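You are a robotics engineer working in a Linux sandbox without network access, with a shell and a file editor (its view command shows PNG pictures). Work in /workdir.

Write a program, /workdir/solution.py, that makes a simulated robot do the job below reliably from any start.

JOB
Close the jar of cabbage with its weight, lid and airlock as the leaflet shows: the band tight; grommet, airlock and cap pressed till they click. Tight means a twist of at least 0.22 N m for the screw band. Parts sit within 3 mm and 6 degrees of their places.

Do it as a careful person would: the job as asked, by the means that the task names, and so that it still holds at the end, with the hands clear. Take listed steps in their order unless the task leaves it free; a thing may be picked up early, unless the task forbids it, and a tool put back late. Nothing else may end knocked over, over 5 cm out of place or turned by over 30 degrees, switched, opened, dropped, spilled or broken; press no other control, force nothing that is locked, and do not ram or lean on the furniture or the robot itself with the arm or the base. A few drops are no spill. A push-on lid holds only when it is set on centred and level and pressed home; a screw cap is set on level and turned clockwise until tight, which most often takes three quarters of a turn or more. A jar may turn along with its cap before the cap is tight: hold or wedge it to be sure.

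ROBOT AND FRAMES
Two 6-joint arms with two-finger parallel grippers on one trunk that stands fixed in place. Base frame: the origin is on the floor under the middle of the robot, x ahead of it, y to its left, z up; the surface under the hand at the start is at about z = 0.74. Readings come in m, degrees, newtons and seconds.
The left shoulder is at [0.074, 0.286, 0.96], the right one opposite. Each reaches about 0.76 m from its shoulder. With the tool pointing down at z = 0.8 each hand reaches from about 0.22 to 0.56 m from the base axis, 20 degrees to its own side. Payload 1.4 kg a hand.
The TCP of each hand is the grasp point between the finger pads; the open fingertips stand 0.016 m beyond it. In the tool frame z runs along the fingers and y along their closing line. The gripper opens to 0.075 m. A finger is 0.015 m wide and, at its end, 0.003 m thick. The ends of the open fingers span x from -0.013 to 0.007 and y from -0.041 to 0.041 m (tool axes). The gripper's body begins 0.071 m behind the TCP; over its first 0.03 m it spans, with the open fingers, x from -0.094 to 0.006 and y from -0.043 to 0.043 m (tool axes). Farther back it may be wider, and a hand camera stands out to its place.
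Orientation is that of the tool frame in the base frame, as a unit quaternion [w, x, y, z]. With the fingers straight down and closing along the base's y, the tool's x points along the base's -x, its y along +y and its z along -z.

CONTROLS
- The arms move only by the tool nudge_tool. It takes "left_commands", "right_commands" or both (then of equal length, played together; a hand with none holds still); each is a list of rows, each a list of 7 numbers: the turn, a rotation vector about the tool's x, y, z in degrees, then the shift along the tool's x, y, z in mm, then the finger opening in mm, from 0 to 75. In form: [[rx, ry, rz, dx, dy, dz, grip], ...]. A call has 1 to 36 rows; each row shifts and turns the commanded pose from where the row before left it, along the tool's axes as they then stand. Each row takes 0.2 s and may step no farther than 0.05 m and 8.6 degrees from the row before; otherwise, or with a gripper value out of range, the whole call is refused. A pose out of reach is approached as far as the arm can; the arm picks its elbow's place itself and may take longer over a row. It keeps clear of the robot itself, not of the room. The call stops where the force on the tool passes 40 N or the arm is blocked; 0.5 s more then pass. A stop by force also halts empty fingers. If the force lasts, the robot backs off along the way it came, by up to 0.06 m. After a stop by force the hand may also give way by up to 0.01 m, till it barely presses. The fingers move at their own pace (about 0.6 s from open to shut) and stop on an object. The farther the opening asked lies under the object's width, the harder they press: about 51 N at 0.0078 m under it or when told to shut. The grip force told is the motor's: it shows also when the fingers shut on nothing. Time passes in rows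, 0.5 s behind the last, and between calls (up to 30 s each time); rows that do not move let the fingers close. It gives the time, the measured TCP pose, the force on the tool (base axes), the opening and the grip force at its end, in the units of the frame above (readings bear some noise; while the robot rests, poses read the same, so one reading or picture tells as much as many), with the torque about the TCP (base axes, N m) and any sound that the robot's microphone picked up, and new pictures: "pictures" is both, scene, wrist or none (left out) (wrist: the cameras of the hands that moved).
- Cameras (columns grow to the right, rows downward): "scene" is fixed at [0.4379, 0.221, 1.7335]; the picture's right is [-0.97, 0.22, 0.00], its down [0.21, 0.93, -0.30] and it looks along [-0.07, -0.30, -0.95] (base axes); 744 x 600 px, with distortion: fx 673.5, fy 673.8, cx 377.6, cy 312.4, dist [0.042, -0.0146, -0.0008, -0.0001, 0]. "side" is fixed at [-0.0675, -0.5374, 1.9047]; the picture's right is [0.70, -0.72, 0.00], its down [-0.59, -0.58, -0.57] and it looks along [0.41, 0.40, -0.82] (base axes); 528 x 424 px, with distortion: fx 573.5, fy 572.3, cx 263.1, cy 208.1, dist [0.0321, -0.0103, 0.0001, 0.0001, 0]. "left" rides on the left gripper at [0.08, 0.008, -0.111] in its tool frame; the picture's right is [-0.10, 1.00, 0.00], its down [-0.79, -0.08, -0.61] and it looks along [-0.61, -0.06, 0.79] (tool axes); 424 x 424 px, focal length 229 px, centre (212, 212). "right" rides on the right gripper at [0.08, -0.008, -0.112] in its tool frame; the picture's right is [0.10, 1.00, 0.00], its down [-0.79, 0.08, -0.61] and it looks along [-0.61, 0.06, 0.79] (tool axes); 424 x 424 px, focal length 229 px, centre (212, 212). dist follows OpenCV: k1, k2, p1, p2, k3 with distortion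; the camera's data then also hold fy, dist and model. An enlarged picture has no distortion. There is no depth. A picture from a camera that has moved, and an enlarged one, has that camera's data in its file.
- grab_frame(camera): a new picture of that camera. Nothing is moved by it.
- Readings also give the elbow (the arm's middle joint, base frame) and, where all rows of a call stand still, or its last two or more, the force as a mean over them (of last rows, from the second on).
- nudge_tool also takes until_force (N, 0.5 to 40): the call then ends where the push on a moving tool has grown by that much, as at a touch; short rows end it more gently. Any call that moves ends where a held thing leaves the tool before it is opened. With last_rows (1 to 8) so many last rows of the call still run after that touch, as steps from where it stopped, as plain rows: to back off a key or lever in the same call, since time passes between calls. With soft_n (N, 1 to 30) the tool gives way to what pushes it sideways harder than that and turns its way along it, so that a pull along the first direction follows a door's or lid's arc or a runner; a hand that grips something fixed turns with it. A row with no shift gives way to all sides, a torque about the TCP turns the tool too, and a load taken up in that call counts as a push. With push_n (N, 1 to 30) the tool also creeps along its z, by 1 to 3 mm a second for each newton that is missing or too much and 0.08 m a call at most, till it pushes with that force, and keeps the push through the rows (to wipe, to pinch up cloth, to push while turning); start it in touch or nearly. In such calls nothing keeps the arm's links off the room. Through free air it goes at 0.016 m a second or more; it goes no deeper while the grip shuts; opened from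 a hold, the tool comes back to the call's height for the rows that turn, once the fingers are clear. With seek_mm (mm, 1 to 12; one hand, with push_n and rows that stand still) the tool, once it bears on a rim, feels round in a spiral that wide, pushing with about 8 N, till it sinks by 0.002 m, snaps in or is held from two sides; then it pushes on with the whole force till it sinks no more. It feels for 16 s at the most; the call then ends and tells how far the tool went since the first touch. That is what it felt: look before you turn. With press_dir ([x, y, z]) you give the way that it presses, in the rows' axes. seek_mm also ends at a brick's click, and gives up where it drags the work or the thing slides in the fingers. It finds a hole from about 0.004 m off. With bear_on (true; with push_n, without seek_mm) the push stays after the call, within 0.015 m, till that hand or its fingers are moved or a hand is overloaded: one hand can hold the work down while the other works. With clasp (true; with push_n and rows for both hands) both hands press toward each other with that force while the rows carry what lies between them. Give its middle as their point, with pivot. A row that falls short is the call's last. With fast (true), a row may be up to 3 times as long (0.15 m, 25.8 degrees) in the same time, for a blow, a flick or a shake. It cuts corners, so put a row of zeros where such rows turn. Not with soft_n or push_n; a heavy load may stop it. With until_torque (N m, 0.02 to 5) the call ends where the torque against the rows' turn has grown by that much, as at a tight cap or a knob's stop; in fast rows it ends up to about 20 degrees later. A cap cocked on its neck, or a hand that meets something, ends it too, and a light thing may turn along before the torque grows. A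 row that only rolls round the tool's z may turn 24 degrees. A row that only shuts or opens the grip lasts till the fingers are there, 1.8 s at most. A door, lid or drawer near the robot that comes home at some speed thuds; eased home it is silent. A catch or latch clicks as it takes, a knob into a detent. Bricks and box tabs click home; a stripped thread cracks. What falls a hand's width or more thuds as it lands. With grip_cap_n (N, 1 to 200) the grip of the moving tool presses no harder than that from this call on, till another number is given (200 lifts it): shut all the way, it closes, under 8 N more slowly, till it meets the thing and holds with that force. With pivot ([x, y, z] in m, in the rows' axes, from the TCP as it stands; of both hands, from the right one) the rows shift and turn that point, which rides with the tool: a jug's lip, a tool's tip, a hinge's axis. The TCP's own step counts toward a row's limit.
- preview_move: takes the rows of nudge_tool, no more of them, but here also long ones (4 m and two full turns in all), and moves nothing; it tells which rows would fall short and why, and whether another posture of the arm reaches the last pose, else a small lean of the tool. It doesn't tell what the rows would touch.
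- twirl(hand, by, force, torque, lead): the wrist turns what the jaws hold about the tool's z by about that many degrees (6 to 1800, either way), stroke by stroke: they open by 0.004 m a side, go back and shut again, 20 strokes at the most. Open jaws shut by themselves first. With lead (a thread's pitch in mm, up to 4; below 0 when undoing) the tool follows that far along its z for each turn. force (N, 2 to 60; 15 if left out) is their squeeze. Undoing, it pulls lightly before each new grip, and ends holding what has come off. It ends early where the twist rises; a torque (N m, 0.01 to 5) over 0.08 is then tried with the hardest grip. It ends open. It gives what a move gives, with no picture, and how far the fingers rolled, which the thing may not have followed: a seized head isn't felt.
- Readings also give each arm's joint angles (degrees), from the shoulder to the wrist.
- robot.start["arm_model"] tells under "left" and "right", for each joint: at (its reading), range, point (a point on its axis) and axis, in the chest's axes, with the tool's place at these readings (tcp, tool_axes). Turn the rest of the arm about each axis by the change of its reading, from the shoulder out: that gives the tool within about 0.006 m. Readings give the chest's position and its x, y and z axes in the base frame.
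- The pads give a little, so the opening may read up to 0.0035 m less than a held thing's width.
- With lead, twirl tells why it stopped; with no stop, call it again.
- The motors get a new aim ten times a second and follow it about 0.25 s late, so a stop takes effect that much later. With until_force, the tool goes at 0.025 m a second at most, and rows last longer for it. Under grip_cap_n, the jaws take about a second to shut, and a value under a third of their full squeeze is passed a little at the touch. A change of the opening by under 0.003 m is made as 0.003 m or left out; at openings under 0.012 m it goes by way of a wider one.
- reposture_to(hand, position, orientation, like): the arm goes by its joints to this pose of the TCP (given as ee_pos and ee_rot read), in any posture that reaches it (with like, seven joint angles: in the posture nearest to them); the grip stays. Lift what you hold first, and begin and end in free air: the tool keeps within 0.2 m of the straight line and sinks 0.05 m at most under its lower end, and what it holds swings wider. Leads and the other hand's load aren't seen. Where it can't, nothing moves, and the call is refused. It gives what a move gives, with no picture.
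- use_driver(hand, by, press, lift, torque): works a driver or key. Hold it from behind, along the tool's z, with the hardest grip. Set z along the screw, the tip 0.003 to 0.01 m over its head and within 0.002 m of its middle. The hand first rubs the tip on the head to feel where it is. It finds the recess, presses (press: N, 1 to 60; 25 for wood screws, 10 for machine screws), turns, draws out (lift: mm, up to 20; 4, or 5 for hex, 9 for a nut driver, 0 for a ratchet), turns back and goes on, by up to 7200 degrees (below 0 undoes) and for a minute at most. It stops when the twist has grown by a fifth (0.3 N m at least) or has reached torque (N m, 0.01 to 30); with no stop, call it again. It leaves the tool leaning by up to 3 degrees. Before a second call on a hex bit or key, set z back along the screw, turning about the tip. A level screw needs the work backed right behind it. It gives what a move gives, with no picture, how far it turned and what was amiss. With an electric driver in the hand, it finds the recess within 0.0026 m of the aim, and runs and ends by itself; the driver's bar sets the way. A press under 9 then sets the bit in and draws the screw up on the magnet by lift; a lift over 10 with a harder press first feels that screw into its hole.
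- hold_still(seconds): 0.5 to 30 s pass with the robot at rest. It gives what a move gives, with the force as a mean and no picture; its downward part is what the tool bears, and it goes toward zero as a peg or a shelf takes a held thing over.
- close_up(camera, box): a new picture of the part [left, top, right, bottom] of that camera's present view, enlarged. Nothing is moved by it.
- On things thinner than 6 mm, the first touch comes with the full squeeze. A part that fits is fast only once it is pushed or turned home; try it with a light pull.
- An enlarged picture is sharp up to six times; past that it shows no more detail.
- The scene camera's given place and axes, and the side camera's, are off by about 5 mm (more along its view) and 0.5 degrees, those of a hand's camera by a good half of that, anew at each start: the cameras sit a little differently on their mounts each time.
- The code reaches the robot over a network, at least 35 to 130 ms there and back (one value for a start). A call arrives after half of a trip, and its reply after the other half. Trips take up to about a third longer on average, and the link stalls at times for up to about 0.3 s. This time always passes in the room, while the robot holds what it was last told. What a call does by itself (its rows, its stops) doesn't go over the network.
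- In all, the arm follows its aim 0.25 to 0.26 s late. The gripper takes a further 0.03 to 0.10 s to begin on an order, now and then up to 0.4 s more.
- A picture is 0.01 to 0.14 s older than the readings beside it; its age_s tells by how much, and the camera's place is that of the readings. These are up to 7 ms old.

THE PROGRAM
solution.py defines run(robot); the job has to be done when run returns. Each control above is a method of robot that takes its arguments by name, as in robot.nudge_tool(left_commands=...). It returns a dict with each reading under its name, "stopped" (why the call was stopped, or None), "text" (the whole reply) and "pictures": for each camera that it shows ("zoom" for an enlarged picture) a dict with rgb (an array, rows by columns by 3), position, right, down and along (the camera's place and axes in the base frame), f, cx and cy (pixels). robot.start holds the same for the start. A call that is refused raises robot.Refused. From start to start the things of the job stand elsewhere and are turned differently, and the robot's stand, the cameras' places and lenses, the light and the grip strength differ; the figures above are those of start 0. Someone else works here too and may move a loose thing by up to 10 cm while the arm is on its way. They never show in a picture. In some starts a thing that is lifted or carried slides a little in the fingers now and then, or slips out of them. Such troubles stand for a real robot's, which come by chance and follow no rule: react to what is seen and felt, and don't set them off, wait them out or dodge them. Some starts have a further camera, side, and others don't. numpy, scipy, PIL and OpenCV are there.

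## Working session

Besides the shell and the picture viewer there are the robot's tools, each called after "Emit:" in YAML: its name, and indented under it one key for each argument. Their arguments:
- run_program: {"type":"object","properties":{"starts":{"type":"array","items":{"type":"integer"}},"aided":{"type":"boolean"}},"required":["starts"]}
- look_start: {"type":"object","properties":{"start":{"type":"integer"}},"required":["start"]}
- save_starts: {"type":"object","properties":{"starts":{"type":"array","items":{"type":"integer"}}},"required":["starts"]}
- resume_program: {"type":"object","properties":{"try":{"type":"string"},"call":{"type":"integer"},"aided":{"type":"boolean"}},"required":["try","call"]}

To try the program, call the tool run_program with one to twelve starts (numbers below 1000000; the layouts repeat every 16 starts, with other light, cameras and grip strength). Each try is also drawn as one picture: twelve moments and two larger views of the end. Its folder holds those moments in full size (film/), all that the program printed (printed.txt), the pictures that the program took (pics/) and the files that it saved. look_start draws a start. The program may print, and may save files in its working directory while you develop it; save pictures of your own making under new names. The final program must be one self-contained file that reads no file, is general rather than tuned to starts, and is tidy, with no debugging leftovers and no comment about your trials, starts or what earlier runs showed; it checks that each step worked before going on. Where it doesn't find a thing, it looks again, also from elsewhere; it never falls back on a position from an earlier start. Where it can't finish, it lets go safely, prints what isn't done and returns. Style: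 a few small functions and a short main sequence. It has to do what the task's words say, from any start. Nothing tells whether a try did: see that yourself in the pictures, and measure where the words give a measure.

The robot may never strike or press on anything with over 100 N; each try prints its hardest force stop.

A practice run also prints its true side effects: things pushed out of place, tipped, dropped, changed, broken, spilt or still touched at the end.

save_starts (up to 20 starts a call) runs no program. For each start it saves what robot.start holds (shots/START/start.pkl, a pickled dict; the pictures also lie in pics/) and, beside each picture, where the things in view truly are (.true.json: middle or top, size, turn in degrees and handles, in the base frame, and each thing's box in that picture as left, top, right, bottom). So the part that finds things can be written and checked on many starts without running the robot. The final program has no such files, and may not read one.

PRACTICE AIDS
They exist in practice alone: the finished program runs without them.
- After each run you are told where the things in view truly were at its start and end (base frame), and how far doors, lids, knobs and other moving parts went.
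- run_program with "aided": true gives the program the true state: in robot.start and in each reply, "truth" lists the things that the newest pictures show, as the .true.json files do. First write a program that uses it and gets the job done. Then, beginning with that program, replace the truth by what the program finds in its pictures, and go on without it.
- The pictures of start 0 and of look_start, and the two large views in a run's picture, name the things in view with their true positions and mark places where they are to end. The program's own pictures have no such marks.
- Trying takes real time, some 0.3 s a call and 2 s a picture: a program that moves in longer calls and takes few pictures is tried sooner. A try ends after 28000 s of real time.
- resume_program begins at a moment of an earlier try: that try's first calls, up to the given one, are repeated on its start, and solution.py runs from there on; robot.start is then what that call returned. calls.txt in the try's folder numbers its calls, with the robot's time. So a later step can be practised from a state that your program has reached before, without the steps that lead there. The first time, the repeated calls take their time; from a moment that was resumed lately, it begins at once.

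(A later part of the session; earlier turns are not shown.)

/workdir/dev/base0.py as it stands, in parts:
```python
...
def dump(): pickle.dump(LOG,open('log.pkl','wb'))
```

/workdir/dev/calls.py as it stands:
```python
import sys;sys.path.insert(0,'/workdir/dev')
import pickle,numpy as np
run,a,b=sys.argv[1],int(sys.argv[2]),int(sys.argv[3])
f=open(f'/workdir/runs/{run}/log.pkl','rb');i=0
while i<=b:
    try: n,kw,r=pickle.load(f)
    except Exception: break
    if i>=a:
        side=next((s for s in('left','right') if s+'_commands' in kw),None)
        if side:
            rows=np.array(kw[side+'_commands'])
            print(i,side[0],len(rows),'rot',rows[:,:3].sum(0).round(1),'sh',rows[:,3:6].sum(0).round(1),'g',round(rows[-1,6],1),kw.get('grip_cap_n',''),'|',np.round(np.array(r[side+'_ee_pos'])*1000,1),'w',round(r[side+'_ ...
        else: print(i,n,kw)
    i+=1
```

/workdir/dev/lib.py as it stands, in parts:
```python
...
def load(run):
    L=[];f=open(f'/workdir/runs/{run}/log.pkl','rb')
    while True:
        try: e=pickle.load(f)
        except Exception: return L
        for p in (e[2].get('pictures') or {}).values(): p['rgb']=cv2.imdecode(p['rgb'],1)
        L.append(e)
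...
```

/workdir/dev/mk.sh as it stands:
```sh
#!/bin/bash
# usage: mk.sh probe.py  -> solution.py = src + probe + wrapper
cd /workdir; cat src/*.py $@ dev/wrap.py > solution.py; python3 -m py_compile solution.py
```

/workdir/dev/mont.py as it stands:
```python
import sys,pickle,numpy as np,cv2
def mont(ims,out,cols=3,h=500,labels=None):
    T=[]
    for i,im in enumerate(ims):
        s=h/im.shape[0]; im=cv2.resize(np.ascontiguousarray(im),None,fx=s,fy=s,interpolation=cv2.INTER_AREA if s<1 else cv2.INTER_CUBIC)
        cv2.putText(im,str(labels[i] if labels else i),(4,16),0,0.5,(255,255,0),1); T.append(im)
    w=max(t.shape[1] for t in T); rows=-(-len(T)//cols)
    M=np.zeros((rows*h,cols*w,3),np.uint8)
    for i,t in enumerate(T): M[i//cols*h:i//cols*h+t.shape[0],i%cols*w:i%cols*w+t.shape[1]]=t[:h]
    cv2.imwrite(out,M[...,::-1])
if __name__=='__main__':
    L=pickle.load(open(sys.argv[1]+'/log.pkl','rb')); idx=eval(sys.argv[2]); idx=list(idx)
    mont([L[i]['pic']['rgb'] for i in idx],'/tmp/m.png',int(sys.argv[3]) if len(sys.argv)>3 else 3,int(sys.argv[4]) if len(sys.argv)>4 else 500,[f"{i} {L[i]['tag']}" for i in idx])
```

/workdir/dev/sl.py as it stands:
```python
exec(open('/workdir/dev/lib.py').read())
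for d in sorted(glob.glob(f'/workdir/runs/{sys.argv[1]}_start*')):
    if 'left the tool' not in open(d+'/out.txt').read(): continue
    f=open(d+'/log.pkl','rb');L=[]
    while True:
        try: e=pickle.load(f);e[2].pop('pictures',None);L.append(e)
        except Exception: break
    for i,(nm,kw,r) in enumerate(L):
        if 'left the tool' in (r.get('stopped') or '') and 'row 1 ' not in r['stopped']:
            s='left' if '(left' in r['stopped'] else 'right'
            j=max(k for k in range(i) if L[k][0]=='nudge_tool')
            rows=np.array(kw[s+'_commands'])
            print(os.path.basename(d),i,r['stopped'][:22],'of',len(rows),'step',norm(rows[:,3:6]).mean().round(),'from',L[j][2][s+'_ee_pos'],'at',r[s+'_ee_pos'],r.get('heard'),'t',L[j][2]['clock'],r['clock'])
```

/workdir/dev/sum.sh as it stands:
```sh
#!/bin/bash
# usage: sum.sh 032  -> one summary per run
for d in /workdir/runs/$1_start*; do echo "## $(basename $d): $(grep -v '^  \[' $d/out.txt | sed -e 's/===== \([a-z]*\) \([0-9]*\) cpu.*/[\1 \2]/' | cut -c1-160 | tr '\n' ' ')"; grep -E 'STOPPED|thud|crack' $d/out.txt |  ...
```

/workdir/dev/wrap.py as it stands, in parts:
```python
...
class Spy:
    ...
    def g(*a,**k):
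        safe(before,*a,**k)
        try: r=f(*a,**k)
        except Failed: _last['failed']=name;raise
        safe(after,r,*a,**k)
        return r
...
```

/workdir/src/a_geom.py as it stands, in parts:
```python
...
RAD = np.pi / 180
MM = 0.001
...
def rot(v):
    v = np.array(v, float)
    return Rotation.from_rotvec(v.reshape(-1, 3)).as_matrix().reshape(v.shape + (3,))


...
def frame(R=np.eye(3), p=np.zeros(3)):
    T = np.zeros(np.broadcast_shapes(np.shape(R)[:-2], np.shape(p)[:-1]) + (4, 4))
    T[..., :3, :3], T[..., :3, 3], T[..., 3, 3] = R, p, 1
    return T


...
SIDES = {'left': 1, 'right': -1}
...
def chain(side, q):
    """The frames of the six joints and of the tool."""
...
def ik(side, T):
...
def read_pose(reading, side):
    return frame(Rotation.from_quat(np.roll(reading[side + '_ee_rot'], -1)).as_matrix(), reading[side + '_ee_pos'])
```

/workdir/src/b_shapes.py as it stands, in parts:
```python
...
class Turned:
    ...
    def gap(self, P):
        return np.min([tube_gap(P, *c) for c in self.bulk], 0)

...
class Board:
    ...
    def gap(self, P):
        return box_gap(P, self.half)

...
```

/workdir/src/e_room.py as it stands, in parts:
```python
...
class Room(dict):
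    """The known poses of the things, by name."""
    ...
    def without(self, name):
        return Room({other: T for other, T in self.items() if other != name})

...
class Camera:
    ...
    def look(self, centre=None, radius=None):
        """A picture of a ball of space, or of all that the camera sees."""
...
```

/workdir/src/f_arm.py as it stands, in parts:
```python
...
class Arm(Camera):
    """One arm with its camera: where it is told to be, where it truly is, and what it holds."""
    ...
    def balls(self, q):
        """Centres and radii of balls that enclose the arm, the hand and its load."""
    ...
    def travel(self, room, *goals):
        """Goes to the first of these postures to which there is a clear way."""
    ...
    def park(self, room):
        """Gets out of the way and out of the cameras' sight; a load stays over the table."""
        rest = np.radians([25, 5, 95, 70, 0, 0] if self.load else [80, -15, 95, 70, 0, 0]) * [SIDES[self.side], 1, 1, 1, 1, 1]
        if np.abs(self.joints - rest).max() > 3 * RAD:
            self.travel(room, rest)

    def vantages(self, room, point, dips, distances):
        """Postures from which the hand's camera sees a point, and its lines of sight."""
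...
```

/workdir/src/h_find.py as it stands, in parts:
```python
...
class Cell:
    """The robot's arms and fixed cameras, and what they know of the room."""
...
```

Emit:
run_program:
  starts: [80,81,82,84,86,87,88,90,93,94,95,85]
  aided: true

```text
start 80: the program ran to its end; ended at 1571 s after 1079 calls; force stops 0; side effects: none; picture: runs/033_start80/film.png
truly, at the start (base frame, m): fermenting jar middle [0.416, -0.057, 0.821], turned -108.0 degrees; clay weight middle [0.484, 0.08, 0.768], turned -101.0 degrees; sealing ring middle [0.527, 0.19, 0.762], turned 180.0 degrees; pierced lid middle [0.34, 0.094, 0.761], turned 22.0 degrees; float bell middle [0.511, -0.32, 0.756], turned -43.0 degrees; screw band middle [0.383, 0.229, 0.763], turned -133.0 degrees; rubber grommet middle [0.512, -0.262, 0.748], turned -57.0 degrees; airlock body middle [0.459, -0.158, 0.757], turned 87.0 degrees; airlock cap middle [0.352, -0.287, 0.758], turned -79.0 degrees; airlock board middle [0.43, -0.26, 0.749], turned -90.0 degrees; lid board middle [0.448, 0.134, 0.749], turned -101.0 degrees
truly, at the end (base frame, m): fermenting jar middle [0.415, -0.057, 0.821], turned -114.0 degrees; clay weight middle [0.414, -0.057, 0.888], turned -126.0 degrees; sealing ring middle [0.415, -0.058, 0.901], turned 140.0 degrees; pierced lid middle [0.415, -0.058, 0.909], turned -54.0 degrees; float bell middle [0.413, -0.057, 0.955], turned -1.0 degrees; screw band middle [0.415, -0.057, 0.9], turned -11.0 degrees; rubber grommet middle [0.415, -0.058, 0.918], turned -22.0 degrees; airlock body middle [0.415, -0.058, 0.949], turned 165.0 degrees; airlock cap middle [0.415, -0.058, 0.984], turned 9.0 degrees

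start 81: the program ran to its end; ended at 2795 s after 1386 calls; force stops 0; side effects: none; picture: runs/033_start81/film.png
truly, at the start (base frame, m): fermenting jar middle [0.504, -0.053, 0.821], turned 105.0 degrees; clay weight middle [0.495, 0.127, 0.768], turned 137.0 degrees; sealing ring middle [0.544, 0.21, 0.762], turned -87.0 degrees; pierced lid middle [0.394, 0.104, 0.753], turned 167.0 degrees; float bell middle [0.483, -0.145, 0.774], turned 42.0 degrees; screw band middle [0.437, 0.228, 0.768], turned -44.0 degrees; rubber grommet middle [0.389, -0.178, 0.75], turned -91.0 degrees; airlock body middle [0.571, -0.247, 0.757], turned 3.0 degrees; airlock cap middle [0.444, -0.246, 0.764], turned -90.0 degrees; airlock board middle [0.48, -0.21, 0.749], turned -90.0 degrees; lid board middle [0.5, 0.161, 0.749], turned -87.0 degrees
truly, at the end (base frame, m): fermenting jar middle [0.556, -0.042, 0.821], turned 102.0 degrees; clay weight middle [0.557, -0.042, 0.888], turned 121.0 degrees; sealing ring middle [0.556, -0.042, 0.901], turned -117.0 degrees; pierced lid middle [0.556, -0.043, 0.909], turned 126.0 degrees; float bell middle [0.483, -0.145, 0.774], turned 42.0 degrees; screw band middle [0.556, -0.042, 0.9], turned 112.0 degrees; rubber grommet middle [0.46, 0.144, 0.766], turned 41.0 degrees; airlock body middle [0.571, -0.247, 0.757], turned 3.0 degrees; airlock cap middle [0.444, -0.246, 0.764], turned -90.0 degrees

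start 82: the program ran to its end; ended at 1596 s after 1067 calls; force stops 0; side effects: none; picture: runs/033_start82/film.png
truly, at the start (base frame, m): fermenting jar middle [0.453, -0.108, 0.821], turned -89.0 degrees; clay weight middle [0.51, 0.065, 0.768], turned -31.0 degrees; sealing ring middle [0.483, 0.199, 0.762], turned -89.0 degrees; pierced lid middle [0.411, 0.071, 0.766], turned 32.0 degrees; float bell middle [0.423, -0.174, 0.751], turned 180.0 degrees; screw band middle [0.376, 0.155, 0.768], turned 89.0 degrees; rubber grommet middle [0.349, -0.221, 0.748], turned 137.0 degrees; airlock body middle [0.505, -0.376, 0.757], turned -99.0 degrees; airlock cap middle [0.366, -0.327, 0.757], turned 32.0 degrees; airlock board middle [0.43, -0.26, 0.749], turned -90.0 degrees; lid board middle [0.438, 0.152, 0.749], turned -89.0 degrees
truly, at the end (base frame, m): fermenting jar middle [0.453, -0.106, 0.821], turned -100.0 degrees; clay weight middle [0.452, -0.105, 0.888], turned -55.0 degrees; sealing ring middle [0.453, -0.105, 0.901], turned -134.0 degrees; pierced lid middle [0.453, -0.105, 0.909], turned -4.0 degrees; float bell middle [0.455, -0.105, 0.955], turned 146.0 degrees; screw band middle [0.453, -0.106, 0.9], turned -133.0 degrees; rubber grommet middle [0.453, -0.105, 0.918], turned 165.0 degrees; airlock body middle [0.453, -0.105, 0.949], turned -175.0 degrees; airlock cap middle [0.453, -0.105, 0.984], turned -174.0 degrees

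start 84: the program ran to its end; ended at 1775 s after 1167 calls; force stops 0; side effects: none; picture: runs/033_start84/film.png
truly, at the start (base frame, m): fermenting jar middle [0.478, -0.079, 0.821], turned -3.0 degrees; clay weight middle [0.532, 0.103, 0.768], turned -52.0 degrees; sealing ring middle [0.512, 0.196, 0.762], turned 101.0 degrees; pierced lid middle [0.454, 0.036, 0.766], turned -65.0 degrees; float bell middle [0.512, -0.275, 0.774], turned -86.0 degrees; screw band middle [0.414, 0.114, 0.768], turned 180.0 degrees; rubber grommet middle [0.412, -0.223, 0.758], turned -88.0 degrees; airlock body middle [0.411, -0.382, 0.757], turned -111.0 degrees; airlock cap middle [0.332, -0.279, 0.746], turned -163.0 degrees; airlock board middle [0.449, -0.258, 0.749], turned -88.0 degrees; lid board middle [0.49, 0.128, 0.749], turned -72.0 degrees
truly, at the end (base frame, m): fermenting jar middle [0.479, -0.08, 0.821], turned -13.0 degrees; clay weight middle [0.479, -0.081, 0.888], turned -74.0 degrees; sealing ring middle [0.479, -0.08, 0.901], turned 68.0 degrees; pierced lid middle [0.479, -0.08, 0.909], turned -90.0 degrees; float bell middle [0.478, -0.08, 0.955], turned -60.0 degrees; screw band middle [0.479, -0.08, 0.9], turned -46.0 degrees; rubber grommet middle [0.479, -0.08, 0.918], turned -160.0 degrees; airlock body middle [0.479, -0.08, 0.949], turned -156.0 degrees; airlock cap middle [0.479, -0.08, 0.984], turned 19.0 degrees

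start 86: the program ran to its end; ended at 1590 s after 898 calls; force stops 0; side effects: kraut seal on the floor; kraut weight broken; kraut lid is still touched; picture: runs/033_start86/film.png
truly, at the start (base frame, m): fermenting jar middle [0.479, -0.064, 0.821], turned -13.0 degrees; clay weight middle [0.53, 0.143, 0.768], turned -139.0 degrees; sealing ring middle [0.531, 0.245, 0.762], turned -130.0 degrees; pierced lid middle [0.442, 0.046, 0.753], turned -100.0 degrees; float bell middle [0.318, -0.264, 0.751], turned -91.0 degrees; screw band middle [0.391, 0.146, 0.763], turned -151.0 degrees; rubber grommet middle [0.515, -0.238, 0.749], turned 107.0 degrees; airlock body middle [0.422, -0.399, 0.757], turned 7.0 degrees; airlock cap middle [0.416, -0.338, 0.758], turned 0.0 degrees; lid board middle [0.492, 0.163, 0.749], turned -82.0 degrees; airlock board middle [0.43, -0.26, 0.749], turned -90.0 degrees
truly, at the end (base frame, m): fermenting jar middle [0.487, -0.064, 0.821], turned -7.0 degrees; clay weight middle [-8.211, 3.395, -60.002], turned 112.0 degrees; sealing ring middle [0.572, 1.887, 0.004], turned 73.0 degrees; pierced lid middle [0.497, -0.055, 0.93], turned -178.0 degrees; float bell middle [0.318, -0.264, 0.751], turned -91.0 degrees; screw band middle [0.39, 0.147, 0.763], turned -150.0 degrees; rubber grommet middle [0.515, -0.238, 0.749], turned 107.0 degrees; airlock body middle [0.422, -0.399, 0.757], turned 7.0 degrees; airlock cap middle [0.416, -0.338, 0.758], turned 0.0 degrees; airlock leaflet middle [0.74, -0.034, 0.873], turned -83.0 degrees; airlock board middle [0.43, -0.26, 0.749], turned -90.0 degrees; lid board middle [0.492, 0.164, 0.749], turned -83.0 degrees
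truly, parts that move: pizza box right side turns from 90 (shut) to 0 (open) degrees: 0 at the start, 0 to 0 on the way, 0 at the end

start 87: the program ran to its end; ended at 1604 s after 969 calls; force stops 0; side effects: none; picture: runs/033_start87/film.png
truly, at the start (base frame, m): fermenting jar middle [0.401, 0.013, 0.821], turned -57.0 degrees; clay weight middle [0.476, 0.182, 0.768], turned 29.0 degrees; sealing ring middle [0.46, 0.324, 0.762], turned 63.0 degrees; pierced lid middle [0.342, 0.145, 0.753], turned 109.0 degrees; float bell middle [0.437, -0.055, 0.751], turned -174.0 degrees; screw band middle [0.307, 0.344, 0.761], turned -21.0 degrees; rubber grommet middle [0.271, -0.116, 0.748], turned 88.0 degrees; airlock body middle [0.492, -0.294, 0.757], turned 124.0 degrees; airlock cap middle [0.416, -0.144, 0.764], turned 63.0 degrees; airlock board middle [0.38, -0.16, 0.749], turned -90.0 degrees; lid board middle [0.402, 0.257, 0.749], turned -87.0 degrees
truly, at the end (base frame, m): fermenting jar middle [0.401, 0.015, 0.821], turned -69.0 degrees; clay weight middle [0.401, 0.014, 0.888], turned -27.0 degrees; sealing ring middle [0.401, 0.015, 0.901], turned 5.0 degrees; pierced lid middle [0.402, 0.015, 0.909], turned 105.0 degrees; float bell middle [0.401, 0.013, 0.955], turned 21.0 degrees; screw band middle [0.401, 0.015, 0.9], turned 21.0 degrees; rubber grommet middle [0.402, 0.015, 0.918], turned 161.0 degrees; airlock body middle [0.402, 0.015, 0.949], turned -7.0 degrees; airlock cap middle [0.416, -0.144, 0.764], turned 63.0 degrees

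start 88: the program ran to its end; ended at 2896 s after 1510 calls; force stops 0; side effects: kraut lid on the floor; picture: runs/033_start88/film.png
truly, at the start (base frame, m): fermenting jar middle [0.528, -0.033, 0.821], turned -158.0 degrees; clay weight middle [0.62, 0.16, 0.761], turned -74.0 degrees; sealing ring middle [0.545, 0.216, 0.762], turned -118.0 degrees; pierced lid middle [0.446, 0.14, 0.766], turned 117.0 degrees; float bell middle [0.438, -0.164, 0.774], turned -83.0 degrees; screw band middle [0.52, 0.331, 0.763], turned 61.0 degrees; rubber grommet middle [0.404, -0.177, 0.758], turned -83.0 degrees; airlock body middle [0.581, -0.172, 0.757], turned 96.0 degrees; airlock cap middle [0.422, -0.265, 0.764], turned 84.0 degrees; airlock board middle [0.444, -0.209, 0.749], turned -83.0 degrees; lid board middle [0.504, 0.214, 0.749], turned -63.0 degrees
truly, at the end (base frame, m): fermenting jar middle [0.528, -0.032, 0.821], turned -171.0 degrees; clay weight middle [0.529, -0.033, 0.888], turned -37.0 degrees; sealing ring middle [0.528, -0.031, 0.901], turned -154.0 degrees; pierced lid middle [0.144, 0.242, 0.008], turned 166.0 degrees; float bell middle [0.437, -0.164, 0.774], turned -83.0 degrees; screw band middle [0.528, -0.032, 0.898], turned -47.0 degrees; rubber grommet middle [0.527, -0.039, 0.907], turned -45.0 degrees; airlock body middle [0.581, -0.172, 0.757], turned 96.0 degrees; airlock cap middle [0.422, -0.265, 0.764], turned 85.0 degrees

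start 90: the program ran to its end; ended at 1951 s after 1051 calls; force stops 0; side effects: kraut grommet on the floor; picture: runs/033_start90/film.png
truly, at the start (base frame, m): fermenting jar middle [0.491, 0.033, 0.821], turned 24.0 degrees; clay weight middle [0.485, 0.172, 0.768], turned -84.0 degrees; sealing ring middle [0.454, 0.286, 0.762], turned -164.0 degrees; pierced lid middle [0.393, 0.163, 0.766], turned -84.0 degrees; float bell middle [0.434, -0.144, 0.774], turned 45.0 degrees; screw band middle [0.384, 0.254, 0.768], turned -84.0 degrees; rubber grommet middle [0.394, -0.124, 0.758], turned -90.0 degrees; airlock body middle [0.493, -0.259, 0.757], turned -99.0 degrees; airlock cap middle [0.372, -0.19, 0.764], turned 33.0 degrees; airlock board middle [0.43, -0.16, 0.749], turned -90.0 degrees; lid board middle [0.434, 0.213, 0.749], turned -84.0 degrees
truly, at the end (base frame, m): fermenting jar middle [0.491, 0.034, 0.821], turned 19.0 degrees; clay weight middle [0.492, 0.035, 0.888], turned -102.0 degrees; sealing ring middle [0.491, 0.035, 0.901], turned 166.0 degrees; pierced lid middle [0.491, 0.035, 0.909], turned -103.0 degrees; float bell middle [0.434, -0.144, 0.774], turned 45.0 degrees; screw band middle [0.491, 0.034, 0.9], turned 60.0 degrees; rubber grommet middle [0.348, -0.375, 0.01], turned 162.0 degrees; airlock body middle [0.493, -0.259, 0.757], turned -99.0 degrees; airlock cap middle [0.372, -0.19, 0.764], turned 33.0 degrees

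start 93: the program ran to its end; ended at 1724 s after 1065 calls; force stops 0; side effects: none; picture: runs/033_start93/film.png
truly, at the start (base frame, m): fermenting jar middle [0.568, -0.128, 0.821], turned -14.0 degrees; clay weight middle [0.61, 0.067, 0.768], turned 160.0 degrees; sealing ring middle [0.54, 0.174, 0.762], turned 158.0 degrees; pierced lid middle [0.468, 0.041, 0.766], turned 166.0 degrees; float bell middle [0.562, -0.24, 0.774], turned 83.0 degrees; screw band middle [0.438, 0.148, 0.768], turned 118.0 degrees; rubber grommet middle [0.497, -0.275, 0.758], turned -88.0 degrees; airlock body middle [0.593, -0.445, 0.757], turned -167.0 degrees; airlock cap middle [0.512, -0.328, 0.764], turned -137.0 degrees; airlock board middle [0.534, -0.309, 0.749], turned -88.0 degrees; lid board middle [0.517, 0.087, 0.749], turned -71.0 degrees
truly, at the end (base frame, m): fermenting jar middle [0.57, -0.128, 0.821], turned -22.0 degrees; clay weight middle [0.569, -0.129, 0.888], turned 127.0 degrees; sealing ring middle [0.57, -0.128, 0.901], turned 120.0 degrees; pierced lid middle [0.57, -0.128, 0.909], turned 133.0 degrees; float bell middle [0.572, -0.128, 0.955], turned -58.0 degrees; screw band middle [0.57, -0.128, 0.9], turned -115.0 degrees; rubber grommet middle [0.57, -0.128, 0.918], turned -35.0 degrees; airlock body middle [0.57, -0.128, 0.949], turned -38.0 degrees; airlock cap middle [0.57, -0.128, 0.984], turned -113.0 degrees
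truly, parts that move: pizza box right side turns from 90 (shut) to 0 (open) degrees: 0 at the start, 0 to 0 on the way, 0 at the end

start 94: the program ran to its end; ended at 1860 s after 1198 calls; force stops 0; side effects: none; picture: runs/033_start94/film.png
truly, at the start (base frame, m): fermenting jar middle [0.488, -0.047, 0.821], turned -85.0 degrees; clay weight middle [0.55, 0.105, 0.761], turned -115.0 degrees; sealing ring middle [0.505, 0.195, 0.762], turned -137.0 degrees; pierced lid middle [0.394, 0.086, 0.766], turned -108.0 degrees; float bell middle [0.368, -0.197, 0.751], turned 103.0 degrees; screw band middle [0.343, 0.243, 0.762], turned 32.0 degrees; rubber grommet middle [0.577, -0.244, 0.748], turned -64.0 degrees; airlock body middle [0.506, -0.244, 0.781], turned -90.0 degrees; airlock cap middle [0.443, -0.264, 0.764], turned -147.0 degrees; airlock board middle [0.47, -0.208, 0.749], turned -90.0 degrees; lid board middle [0.445, 0.177, 0.749], turned -72.0 degrees
truly, at the end (base frame, m): fermenting jar middle [0.488, -0.045, 0.821], turned -93.0 degrees; clay weight middle [0.488, -0.045, 0.888], turned -96.0 degrees; sealing ring middle [0.488, -0.045, 0.901], turned -169.0 degrees; pierced lid middle [0.488, -0.045, 0.909], turned -140.0 degrees; float bell middle [0.488, -0.044, 0.955], turned -18.0 degrees; screw band middle [0.488, -0.045, 0.9], turned 147.0 degrees; rubber grommet middle [0.488, -0.045, 0.918], turned 93.0 degrees; airlock body middle [0.488, -0.045, 0.949], turned -60.0 degrees; airlock cap middle [0.488, -0.045, 0.984], turned -112.0 degrees

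start 95: the program ran to its end; ended at 1443 s after 937 calls; force stops 0; side effects: none; picture: runs/033_start95/film.png
truly, at the start (base frame, m): fermenting jar middle [0.426, -0.081, 0.821], turned -82.0 degrees; clay weight middle [0.476, 0.055, 0.761], turned 19.0 degrees; sealing ring middle [0.44, 0.172, 0.762], turned -78.0 degrees; pierced lid middle [0.347, 0.063, 0.766], turned 138.0 degrees; float bell middle [0.263, -0.205, 0.756], turned -144.0 degrees; screw band middle [0.31, 0.21, 0.761], turned -141.0 degrees; rubber grommet middle [0.312, -0.229, 0.758], turned -82.0 degrees; airlock body middle [0.394, -0.29, 0.781], turned -82.0 degrees; airlock cap middle [0.331, -0.284, 0.764], turned -29.0 degrees; airlock board middle [0.353, -0.26, 0.749], turned -82.0 degrees; lid board middle [0.42, 0.146, 0.749], turned -78.0 degrees; airlock leaflet middle [0.697, -0.101, 0.873], turned -76.0 degrees
truly, at the end (base frame, m): fermenting jar middle [0.424, -0.079, 0.821], turned -92.0 degrees; clay weight middle [0.424, -0.078, 0.888], turned -63.0 degrees; sealing ring middle [0.424, -0.078, 0.901], turned -105.0 degrees; pierced lid middle [0.425, -0.079, 0.909], turned 105.0 degrees; float bell middle [0.425, -0.077, 0.955], turned -167.0 degrees; screw band middle [0.424, -0.079, 0.9], turned -53.0 degrees; rubber grommet middle [0.425, -0.079, 0.918], turned -60.0 degrees; airlock body middle [0.425, -0.079, 0.949], turned -47.0 degrees; airlock cap middle [0.425, -0.079, 0.984], turned -5.0 degrees

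start 85: the program ran to its end; ended at 1388 s after 917 calls; force stops 0; side effects: none; picture: runs/033_start85/film.png
truly, at the start (base frame, m): fermenting jar middle [0.402, -0.075, 0.821], turned -90.0 degrees; clay weight middle [0.439, 0.07, 0.768], turned -146.0 degrees; sealing ring middle [0.495, 0.211, 0.759], turned 119.0 degrees; pierced lid middle [0.351, 0.116, 0.766], turned -9.0 degrees; float bell middle [0.417, -0.177, 0.756], turned -102.0 degrees; screw band middle [0.388, 0.182, 0.768], turned -101.0 degrees; rubber grommet middle [0.376, -0.223, 0.758], turned -92.0 degrees; airlock body middle [0.318, -0.214, 0.757], turned -171.0 degrees; airlock cap middle [0.38, -0.336, 0.759], turned 109.0 degrees; airlock board middle [0.411, -0.26, 0.749], turned -92.0 degrees; lid board middle [0.425, 0.128, 0.749], turned -101.0 degrees
truly, at the end (base frame, m): fermenting jar middle [0.347, -0.073, 0.821], turned -100.0 degrees; clay weight middle [0.347, -0.073, 0.888], turned -168.0 degrees; sealing ring middle [0.347, -0.073, 0.901], turned 2.0 degrees; pierced lid middle [0.347, -0.072, 0.909], turned -36.0 degrees; float bell middle [0.35, -0.073, 0.955], turned -70.0 degrees; screw band middle [0.347, -0.073, 0.9], turned 38.0 degrees; rubber grommet middle [0.347, -0.072, 0.918], turned -59.0 degrees; airlock body middle [0.347, -0.072, 0.949], turned -154.0 degrees; airlock cap middle [0.347, -0.072, 0.984], turned -137.0 degrees
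```

```bash
cd /workdir; dev/sum.sh 033 | sed -e 's/; the commanded pose is now the measured one//g' | cut -c1-1000
```

```text
## 033_start80: [weight 46] [ring 122] [lid 199] [band 277] [grommet 504] [body 585] [bell 742] [cap 896] cap: the fingers did not get the cap the jar is closed calls 1079 cpu 261 
## 033_start81: [weight 52] [ring 135] [lid 206] [band 286] [grommet 573] grommet: the grommet was not found grommet: the grommet was not found grommet: the grommet was not found grommet: the grommet was not found grommet: the grommet was not found grommet: the grommet was not found grommet: the grommet was not found grommet: the grommet was not found grommet: the grommet was not found the grommet could not be put in place; not done: grommet, body, bell, cap calls 1386 cpu 454 
## 033_start82: [weight 42] [ring 95] [lid 133] lid: the fingers did not get the lid [band 216] [grommet 424] [body 627] [bell 799] [cap 915] the jar is closed calls 1067 cpu 260 
## 033_start84: [weight 46] [ring 114] [lid 198] [band 291] [grommet 511] grommet: the grommet is not seen in the fingers grommet: the right arm has no clear way grommet: the fingers did not get the grommet grommet: the right arm was stopped: stopped in row 5 (right hand): the held thing left the tool [body 766] [bell 884] [cap 1014] the jar is closed calls 1167 cpu 258 
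  [643] STOPPED: stopped in row 1 (left hand): the held thing left the tool 
  [720] STOPPED: stopped in row 5 (right hand): the held thing left the tool 
## 033_start85: [weight 42] [ring 123] [lid 181] [band 240] [grommet 449] [body 549] [bell 681] [cap 815] the jar is closed calls 917 cpu 211 
## 033_start86: [weight 47] [ring 200] [lid 275] lid: the left arm was stopped: stopped in row 6 (left hand): the held thing left the tool lid: the left arm was stopped: stopped in row 18 (left hand): the arm was blocked (forearm on something outside) lid: the lid is not seen in the fingers lid: the left arm was stopped: stopped in row 28 (left hand): the held thing left the tool lid: the jar is not seen where it was lid: the left arm was stopped: stopped in row 11 (left hand): the held thing left the tool lid: the lid is not seen in the fingers lid: the lid is not seen in the fingers lid: the jar is not seen where it was lid: the lid is not seen in the fingers lid: the lid is not seen in the fingers lid: the lid is not seen in the fingers lid: the lid is not seen in the fingers lid: the jar is not seen where it was lid: the lid is not seen in the fingers lid: the lid is not seen in the fingers the lid could not be put in place; not done: lid, band, grommet, body, bell, cap the left ar
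  [309] STOPPED: stopped in row 6 (left hand): the held thing left the tool thud
  [341] STOPPED: stopped in row 18 (left hand): the arm was blocked (forearm on something outside) 
  [343] STOPPED: stopped in row 1 (left hand): the arm was blocked thud
  [344]  crash, thud, thud, thud, thud
  [454] STOPPED: stopped in row 28 (left hand): the held thing left the tool thud
  [511] STOPPED: stopped in row 11 (left hand): the held thing left the tool thud
## 033_start87: [weight 50] [ring 97] [lid 186] [band 256] [grommet 456] [body 586] [bell 733] bell: the bell is not where it was bell: the jar is not seen where it was bell: no fingertip gets there bell: no fingertip gets there bell: no fingertip gets there bell: no fingertip gets there bell: no fingertip gets there bell: no fingertip gets there bell: no fingertip gets there bell: no fingertip gets there the bell could not be put in place; not done: bell, cap calls 969 cpu 260 
## 033_start88: [weight 43] weight: the fingers did not get the weight [ring 167] [lid 232] lid: the right arm was stopped: stopped in row 13 (right hand): the held thing left the tool [band 276] [grommet 590] grommet: the grommet is not seen in the fingers grommet: the grommet sits askew grommet: the grommet was not found grommet: the grommet was not found grommet: the grommet was not found grommet: the grommet was not found grommet: the grommet was not found grommet: the grommet was not found grommet: the grommet was not found grommet: the grommet is not where it was the grommet could not be put in place; not done: grommet, body, bell, cap calls 1510 cpu 487 
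  [65] STOPPED: stopped in row 1 (left hand): the held thing left the tool 
  [259] STOPPED: stopped in row 13 (right hand): the held thing left the tool thud
  [260]  thud, thud
## 033_start90: [weight 44] [ring 124] [lid 183] [band 265] [grommet 498] grommet: the left arm was stopped: stopped in row 8 (left hand): the arm was blocked (hand on something outside) grommet: no fingertip gets there grommet: no fingertip gets there grommet: the grommet is not seen on the jar grommet: the grommet was not found grommet: the grommet was not found grommet: no fingertip gets there grommet: no fingertip gets there grommet: the grommet was not found grommet: the grommet was not found the grommet could not be put in place; not done: grommet, body, bell, cap calls 1051 cpu 385 
  [525]  thud
  [526]  thud
  [531] STOPPED: stopped in row 8 (left hand): the arm was blocked (hand on something outside) 
## 033_start93: [weight 43] [ring 153] [lid 206] [band 255] [grommet 483] grommet: the grommet is not seen in the fingers grommet: the right arm has no clear way grommet: the fingers did not get the grommet [body 755] [bell 865] [cap 930] the jar is closed calls 1065 cpu 214 
## 033_start94: [weight 49] [ring 102] [lid 155] [band 233] [grommet 488] grommet: the fingers did not get the grommet [body 690] [bell 798] [cap 1069] the jar is closed calls 1198 cpu 326 
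## 033_start95: [weight 43] [ring 155] [lid 199] [band 287] [grommet 489] [body 610] [bell 723] [cap 800] the jar is closed calls 937 cpu 199 
```

```bash
cd /workdir && sed -n '/===== lid/,$p' runs/033_start86/out.txt | cut -c1-190 | head -34; echo; sed -n '/===== lid/,/===== band/p' runs/033_start88/out.txt | cut -c1-190; python3 dev/sl.py 033
```

```text
===== lid 275 cpu 102
  [279] jar 0.67 [ 0.22 -0.12] [0.479, -0.064, 0.821] -13.0 0
  [285] recognise lid 2 sh 0.86 ev 3.8 riv 1.9 t23 [0.44 0.05]
  [285] located lid [-38.6 110.7   6.7] t23 TRUE [-37. 110.   5.] t23
  [285] plan left lean 48 w 25.0 [-2.34  4.05 15.55] value 2.36 None
  [289] aim lid 0.83 [-38.7 111.7   6.1] t23 TRUE [-37. 110.   5.] t23
  [308] took lid width 23.1 21.9
  [309] STOPPED: stopped in row 6 (left hand): the held thing left the tool; the commanded pose is now the measured one thud
lid: the left arm was stopped: stopped in row 6 (left hand): the held thing left the tool; the commanded pose is now the measured one
  [314] jar 0.67 [ 0. -0.] [0.479, -0.064, 0.821] -13.0 0
  [317] recognise lid 1 sh 0.66 ev 1.5 riv 0.4 t160 [0.45 0.06]
  [318] recognise lid 1 sh 0.48 ev 0.2 riv 0.1 t65 [ 0.43 -0.39]
  [319] recognise lid 1 sh 0.44 ev 0.2 riv 0.1 t64 [ 0.42 -0.39]
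  [320] recognise lid 1 sh 0.14 ev -0.6 riv -0.7 t65 [ 0.5  -0.25]
  [321] recognise lid 1 sh 0.66 ev 1.6 riv 0.2 t160 [0.45 0.06]
  [326] recognise lid 2 sh 0.70 ev 3.1 riv 0.9 t160 [0.45 0.06]
  [326] located lid [-33.1 117.2   4.3] t160 TRUE [-32. 116.   4.] t160
  [326] plan left lean -132 w 52.0 [ 0.84 -7.98 -7.24] value -0.25 (array([0.5 , 0.14, 0.81]), array([0.66, 0.66, 0.34]))
  [329] aim lid 0.78 [-32.7 118.5   3.8] t160 TRUE [-32. 116.   4.] t160
  [340] took lid width 51.2 22.3
  [341] STOPPED: stopped in row 18 (left hand): the arm was blocked (forearm on something outside); the commanded pose is now the measured one 
lid: the left arm was stopped: stopped in row 18 (left hand): the arm was blocked (forearm on something outside); the commanded pose is now the measured one
  [343] STOPPED: stopped in row 1 (left hand): the arm was blocked; the commanded pose is now the measured one thud
  [344]  crash, thud, thud, thud, thud
  [346] jar 0.38 [2.36 0.6 ] [0.486, -0.064, 0.821] -7.0 0
  [348] jar 0.39 [2.41 0.58] [0.486, -0.064, 0.821] -7.0 0
  [349] jar 0.37 [3.9  0.37] [0.486, -0.064, 0.821] -7.0 0
  [358] lowered, left -2.1 [ 0.3 -1.  -2.8  0.  -0.4  0.1]
  [362] jar 0.38 [-0.08 -0.04] [0.486, -0.064, 0.821] -7.0 0
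  [364] jar 0.38 [ 0.04 -0.05] [0.486, -0.064, 0.821] -7.0 0
  [365] jar 0.36 [ 1.41 -0.16] [0.486, -0.064, 0.821] -7.0 0
  [370] recognise lid 2 sh 0.72 ev 3.5 riv 0.9 t180 [0.38 0.28]
  [370] located lid [-102.   336.9    1. ] t180 TRUE [-101.  333.   25.] t146
  [370] plan left lean -132 w 52.0 [ 9.37  4.17 -9.24] value -0.71 (array([0.5 , 0.14, 0.81]), array([0.66, 0.66, 0.34]))

===== lid 232 cpu 59
  [236] jar 0.64 [ 0.16 -0.38] [0.528, -0.033, 0.821] -158.0 0
  [242] recognise lid 2 sh 0.91 ev 3.9 riv 1.8 t0 [0.45 0.15]
  [242] located lid [-82.  175.   18.4] t0 TRUE [-82. 173.  18.] t0
  [242] plan right lean 42 w 25.0 [-2.54 -2.82 16.  ] value 2.53 None
  [248] aim lid 0.91 [-83.2 177.7  19.6] t0 TRUE [-82. 173.  18.] t0
  [258] took lid width 23.1 20.9
  [259] STOPPED: stopped in row 13 (right hand): the held thing left the tool; the commanded pose is now the measured one thud
lid: the right arm was stopped: stopped in row 13 (right hand): the held thing left the tool; the commanded pose is now the measured one
  [260]  thud, thud
  [264] jar 0.33 [-0.06 -0.32] [0.528, -0.033, 0.821] -158.0 0
  [266] jar 0.33 [-0.07 -0.23] [0.528, -0.033, 0.821] -158.0 0
  [267] jar 0.33 [-0.07 -0.31] [0.528, -0.033, 0.821] -158.0 0
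  [269] jar 0.5 [ 3.76 -9.67] [0.528, -0.033, 0.821] -158.0 0
  [270] jar 0.36 [ 65.   -15.53] [0.528, -0.033, 0.821] -158.0 0
  [275] register left 0.44 [ 0.1 -4.6 -0.4] elbow 86
  [276] register right 0.43 [ -0.4 -14.6   2.4] elbow 110
  [276]   measure lid [0.39, 0.44] moved [ 0.2 -0.  -0.1 -0.6  1.6] at [  0.3  -0.1 161.1] t2 TRUE [-384.  275. -740.] t0
  [276]   measure lid [0.36, 0.35] moved [  0.9  -0.2  -8.2   1.5 -17.1] at [  1.1  -0.3 153. ] t17 TRUE [-384.  275. -740.] t0
  [276] INSPECT lid [0.2 3.9 1.7] TRUE [-384.  275. -740.] t0
===== band 276 cpu 68
033_start84 720 stopped in row 5 (righ of 5 step 7.0 from [0.4749, -0.0692, 0.9469] at [0.4805, -0.0667, 0.9756] None t 1064.5 1066.0
033_start86 309 stopped in row 6 (left of 15 step 18.0 from [0.4353, 0.0465, 0.7956] at [0.4315, 0.0419, 0.8941] thud t 548.7 550.5
033_start86 454 stopped in row 28 (lef of 30 step 20.0 from [0.4771, -0.062, 0.9503] at [0.3365, 0.4193, 0.9936] thud t 835.4 841.4
033_start86 511 stopped in row 11 (lef of 30 step 21.0 from [0.4899, -0.0688, 0.934] at [0.4983, 0.1281, 0.9778] thud t 923.0 926.2
033_start88 259 stopped in row 13 (rig of 16 step 21.0 from [0.4277, 0.1496, 0.8214] at [0.5149, -0.013, 0.989] thud t 409.6 412.7
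```

View /workdir/runs/033_start86/film.png

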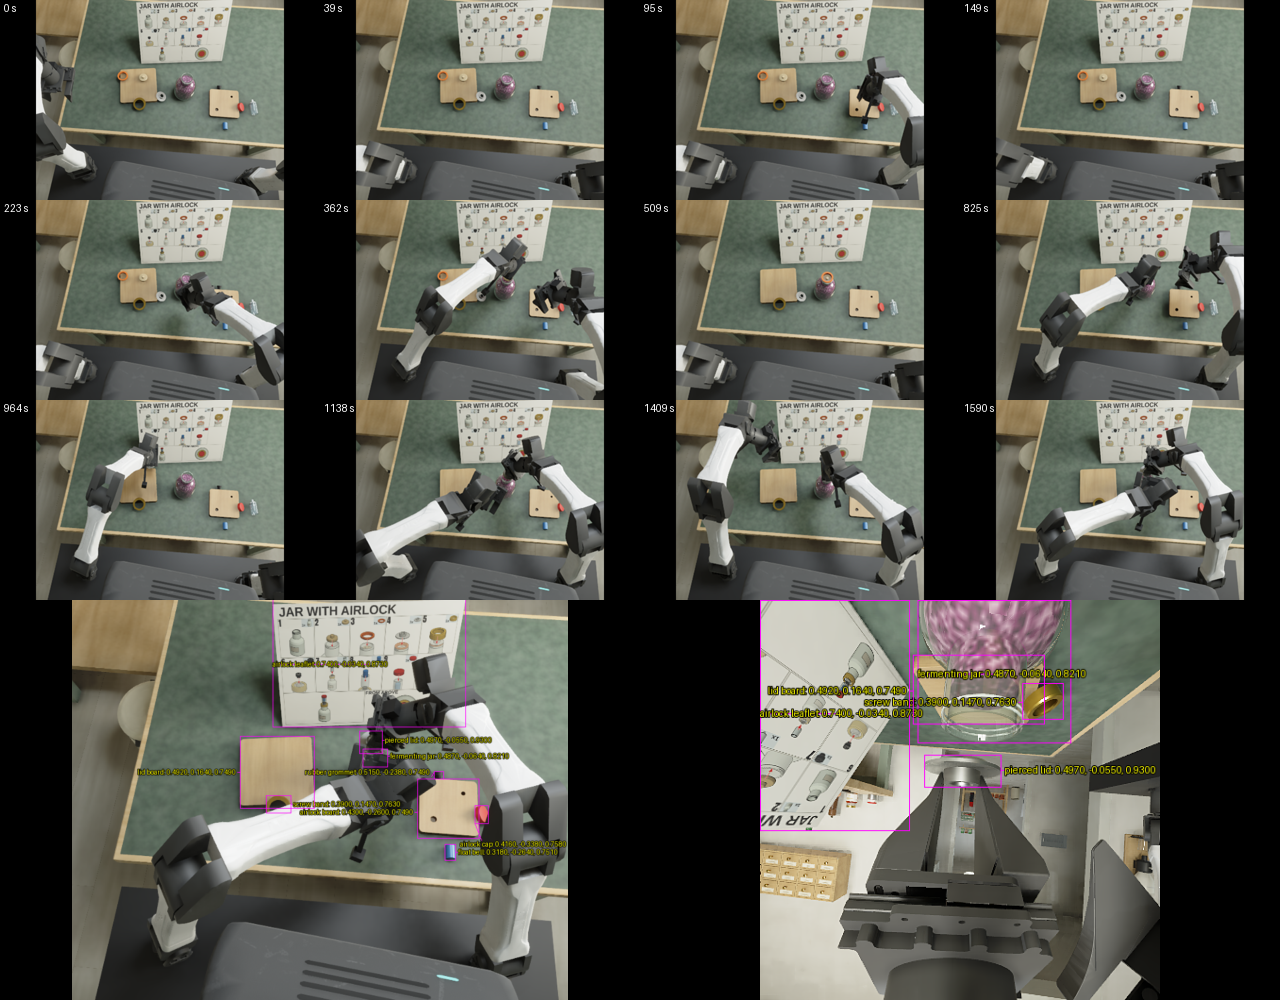

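```bash
cd /workdir && python3 dev/calls.py 033_start86 339 345 | cut -c1-260; cat > /tmp/t.py <<'EOF'
exec(open('/workdir/dev/lib.py').read())
L=load('033_start86');A,R,start,n=pickle.load(open('/workdir/runs/033_start86/state_lid.pkl','rb'))
class Rb: pass
r=Rb();r.start=start;arms=[Arm(r,s) for s in SIDES];arms[0].other,arms[1].other=arms[1],arms[0]
for a,d in zip(arms,A): a.__dict__.update(d)
room=Room(R).without('lid');a=arms[0];a.grip=0.05
print('offsets',a.offsets/RAD,a.shift/MM)
for i in (340,341,342,343,344):
    e=L[i][2];q=ik('left',read_pose(e,'left'));c,rad=a.balls(q);g=room.gap(c)-rad
    print(i,q/RAD,e['left_joint angles'],'elbow',e['left_elbow'],'tcp',e['left_ee_pos'],'F',e['left_force'],'min gap',g.min().round(3),'links',g[-6:].round(3))
    print('   ',[F[:3,3].round(3).tolist() for F in chain('left',q)[1:]])
rows=np.array(L[341][1]['left_commands']);T=read_pose(L[340][2],'left');print(len(rows))
for k,w in enumerate(rows):
    T=T@frame(rot(w[:3]*RAD),w[3:6]*MM);q=ik('left',T);c,rad=a.balls(q);g=room.gap(c)-rad
    if k%2==0: print(k+1,(q/RAD).round(),T[:3,3].round(3),g.min().round(3),g[-6:].min().round(3))
EOF
python3 /tmp/t.py
```

```text
339 l 2 rot [0. 0. 0.] sh [ 0. -0.  0.] g 47.0  | [450.1  54.9 760.2] w 51.2 22.0 [-1.5, 0.8, 0.3]  
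340 l 6 rot [ 0. -0.  0.] sh [-18.4   1.5 -35.5] g 47.0  | [446.1  56.1 787.6] w 51.2 22.3 [0.2, 0.4, -0.8]  
341 l 22 rot [-14.   81.8  60.8] sh [ 94.5  62.  -68.3] g 47.0  | [493.5 134.4 839.1] w 51.2 21.4 [0.3, -0.7, -1.3] stopped in row 18 (left hand): the arm was blocked (forearm on somethi 
342 l 1 rot [-0.  0.  0.] sh [ 0.  0. -0.] g 47.0  | [493.6 134.7 838.9] w 51.2 21.2 [0.8, 0.5, -0.5]  
343 r 1 rot [-0.1 -0.3 -0.2] sh [-1.3 -0.9 -0.9] g 75.0  | [ 102.9 -560.5 1085. ] w 74.9 0.0 [-0.1, -1.1, 0.6] stopped in row 1 (left hand): the arm was blocked; the commanded pose  thud
344 l 28 rot [  39.5  -15.3 -145.1] sh [357.8  17.  -43.6] g 47.0  | [328.5 427.8 985.3] w 51.2 20.6 [1.1, -0.3, -0.8]  crash, thud, thud, thud, thud
345 l 1 rot [-2.1  0.1  0.1] sh [  2.4  -2.7 -10.4] g 47.0  | [323.1 422.3 989.4] w 51.2 20.6 [0.2, 0.3, -0.9]  
offsets [ 0.22  0.27  0.03  0.01 -1.05 -2.31] [-2.22 11.62 -0.53]
340 [-29.    41.47  93.65  27.36 -20.29  49.92] [29.0, 41.5, 0.0, 93.6, 27.4, 69.7, -49.9] elbow [0.231, 0.205, 1.1582] tcp [0.4461, 0.0561, 0.7876] F [0.2, 0.4, -0.8] min gap 0.013 links [0.21 0.2  0.21 0.22 0.23 0.16]
    [[0.077, 0.29, 0.96], [0.23, 0.206, 1.158], [0.419, 0.101, 1.027], [0.438, 0.09, 0.956], [0.438, 0.09, 0.956], [0.446, 0.056, 0.788]]
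341 [-39.52  49.13  86.26  41.31  44.69  84.88] [39.6, 49.1, 0.0, 86.3, 41.2, 134.8, -84.9] elbow [0.229, 0.16, 1.133] tcp [0.4935, 0.1344, 0.8391] F [0.3, -0.7, -1.3] min gap 0.023 links [0.19 0.18 0.18 0.2  0.21 0.05]
    [[0.075, 0.287, 0.96], [0.229, 0.16, 1.133], [0.395, 0.024, 1.0], [0.398, 0.021, 0.927], [0.398, 0.021, 0.927], [0.493, 0.134, 0.839]]
342 [-39.48  49.12  86.33  41.21  44.68  84.94] [39.6, 49.2, 0.0, 86.3, 41.2, 134.8, -84.9] elbow [0.229, 0.16, 1.133] tcp [0.4936, 0.1347, 0.8389] F [0.8, 0.5, -0.5] min gap 0.023 links [0.19 0.18 0.18 0.2  0.21 0.05]
    [[0.075, 0.287, 0.96], [0.23, 0.16, 1.133], [0.395, 0.024, 1.0], [0.398, 0.021, 0.926], [0.398, 0.021, 0.926], [0.494, 0.135, 0.839]]
343 [-39.2   46.7   86.41  39.23  43.68  85.21] [39.2, 46.7, 0.0, 86.4, 39.2, 133.7, -85.1] elbow [0.224, 0.1658, 1.1411] tcp [0.5015, 0.129, 0.8544] F [-0.5, 0.2, 0.7] min gap 0.018 links [0.19 0.18 0.19 0.2  0.23 0.15]
    [[0.075, 0.287, 0.96], [0.224, 0.166, 1.141], [0.395, 0.027, 1.017], [0.402, 0.021, 0.944], [0.402, 0.021, 0.944], [0.501, 0.129, 0.854]]
344 [26.58  5.78 96.43 67.75 -2.39  1.45] [-26.6, 5.7, 0.0, 96.5, 67.7, 87.6, -1.4] elbow [0.101, 0.3211, 1.223] tcp [0.3285, 0.4278, 0.9853] F [1.1, -0.3, -0.8] min gap 0.172 links [0.26 0.26 0.27 0.29 0.32 0.26]
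    [[0.078, 0.309, 0.96], [0.102, 0.321, 1.223], [0.327, 0.434, 1.229], [0.339, 0.439, 1.157], [0.339, 0.439, 1.157], [0.328, 0.428, 0.985]]
22
1 [-27.  38.  94.  32. -21.  52.] [0.44 0.07 0.81] 0.033 0.187
3 [-26.  34.  95.  36. -21.  53.] [0.44 0.09 0.83] 0.055 0.21
5 [-28.  36.  94.  37. -11.  58.] [0.45 0.1  0.82] 0.032 0.197
7 [-30.  39.  92.  37.  -1.  63.] [0.46 0.11 0.81] 0.021 0.185
9 [-32.  41.  91.  38.   9.  67.] [0.46 0.12 0.81] 0.02 0.172
11 [-34.  44.  90.  39.  18.  72.] [0.47 0.13 0.81] 0.022 0.159
13 [-36.  46.  89.  40.  28.  77.] [0.48 0.14 0.81] 0.025 0.146
15 [-38.  49.  88.  40.  38.  82.] [0.49 0.14 0.82] 0.027 0.052
17 [-40.  51.  87.  41.  48.  87.] [0.49 0.13 0.83] 0.025 0.044
19 [-42.  53.  86.  42.  58.  91.] [0.49 0.12 0.85] 0.023 0.036
21 [-44.  55.  85.  42.  63.  94.] [0.49 0.12 0.85] 0.024 0.033
```

```bash
cd /workdir && cat > dev/p20.py <<'EOF'


def run(robot):
    cell = Cell(robot); room = cell.room; cell.park(); l, r = cell.arms; out = []
    for q, lq in (([20, 25, 90, 0, 0, 0], [-35, -35, 110, 10, 0, 0]), ([20, 10, 75, 80, 50, 0], [-45, -35, 115, 15, 0, 0]), ([50, 10, 75, 80, -50, 90], [-55, -35, 115, 15, 0, 0])):
        r.travel(room, np.radians(q))
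        k = chain('right', r.joints)[4][:3, 3]
        ps, ss = l.vantages(room, k, [-10, 0, 10], [0.36, 0.42])
        l.travel(room, ps[np.argmin(ss[:, 1])])
        V = [l.look(), cell.scene.look(k, 0.3), cell.cameras[-1].look(k, 0.3)]
        out.append((r.joints, [(v.rgb.astype(np.uint8), v.camera, v.f, v.centre) for v in V]))
        l.park(room)
    pickle.dump(out, open('wrist.pkl', 'wb'))
EOF
dev/mk.sh dev/p20.py
```

```text
(no output)
```

Emit:
run_program:
  starts: [0]
  aided: true

```text
start 0: the program ran to its end; ended at 84 s after 26 calls; force stops 0; side effects: none; picture: runs/034_start0/film.png
truly, at the start (base frame, m): fermenting jar middle [0.416, -0.057, 0.821], turned -108.0 degrees; clay weight middle [0.484, 0.08, 0.768], turned -101.0 degrees; sealing ring middle [0.527, 0.19, 0.762], turned 180.0 degrees; pierced lid middle [0.34, 0.094, 0.761], turned 22.0 degrees; float bell middle [0.511, -0.32, 0.756], turned -43.0 degrees; screw band middle [0.383, 0.229, 0.763], turned -133.0 degrees; rubber grommet middle [0.512, -0.262, 0.748], turned -57.0 degrees; airlock body middle [0.459, -0.158, 0.757], turned 87.0 degrees; airlock cap middle [0.352, -0.287, 0.758], turned -79.0 degrees; airlock board middle [0.43, -0.26, 0.749], turned -90.0 degrees; lid board middle [0.448, 0.134, 0.749], turned -101.0 degrees
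truly, at the end (base frame, m): fermenting jar middle [0.416, -0.057, 0.821], turned -108.0 degrees; clay weight middle [0.484, 0.08, 0.768], turned -101.0 degrees; sealing ring middle [0.527, 0.19, 0.762], turned 180.0 degrees; pierced lid middle [0.34, 0.094, 0.761], turned 22.0 degrees; float bell middle [0.511, -0.32, 0.756], turned -43.0 degrees; screw band middle [0.383, 0.229, 0.763], turned -133.0 degrees; rubber grommet middle [0.512, -0.262, 0.748], turned -57.0 degrees; airlock body middle [0.459, -0.158, 0.757], turned 87.0 degrees; airlock cap middle [0.352, -0.287, 0.758], turned -79.0 degrees; airlock board middle [0.43, -0.26, 0.749], turned -90.0 degrees; lid board middle [0.448, 0.134, 0.749], turned -101.0 degrees; airlock leaflet middle [0.711, -0.032, 0.873], turned -93.0 degrees
```

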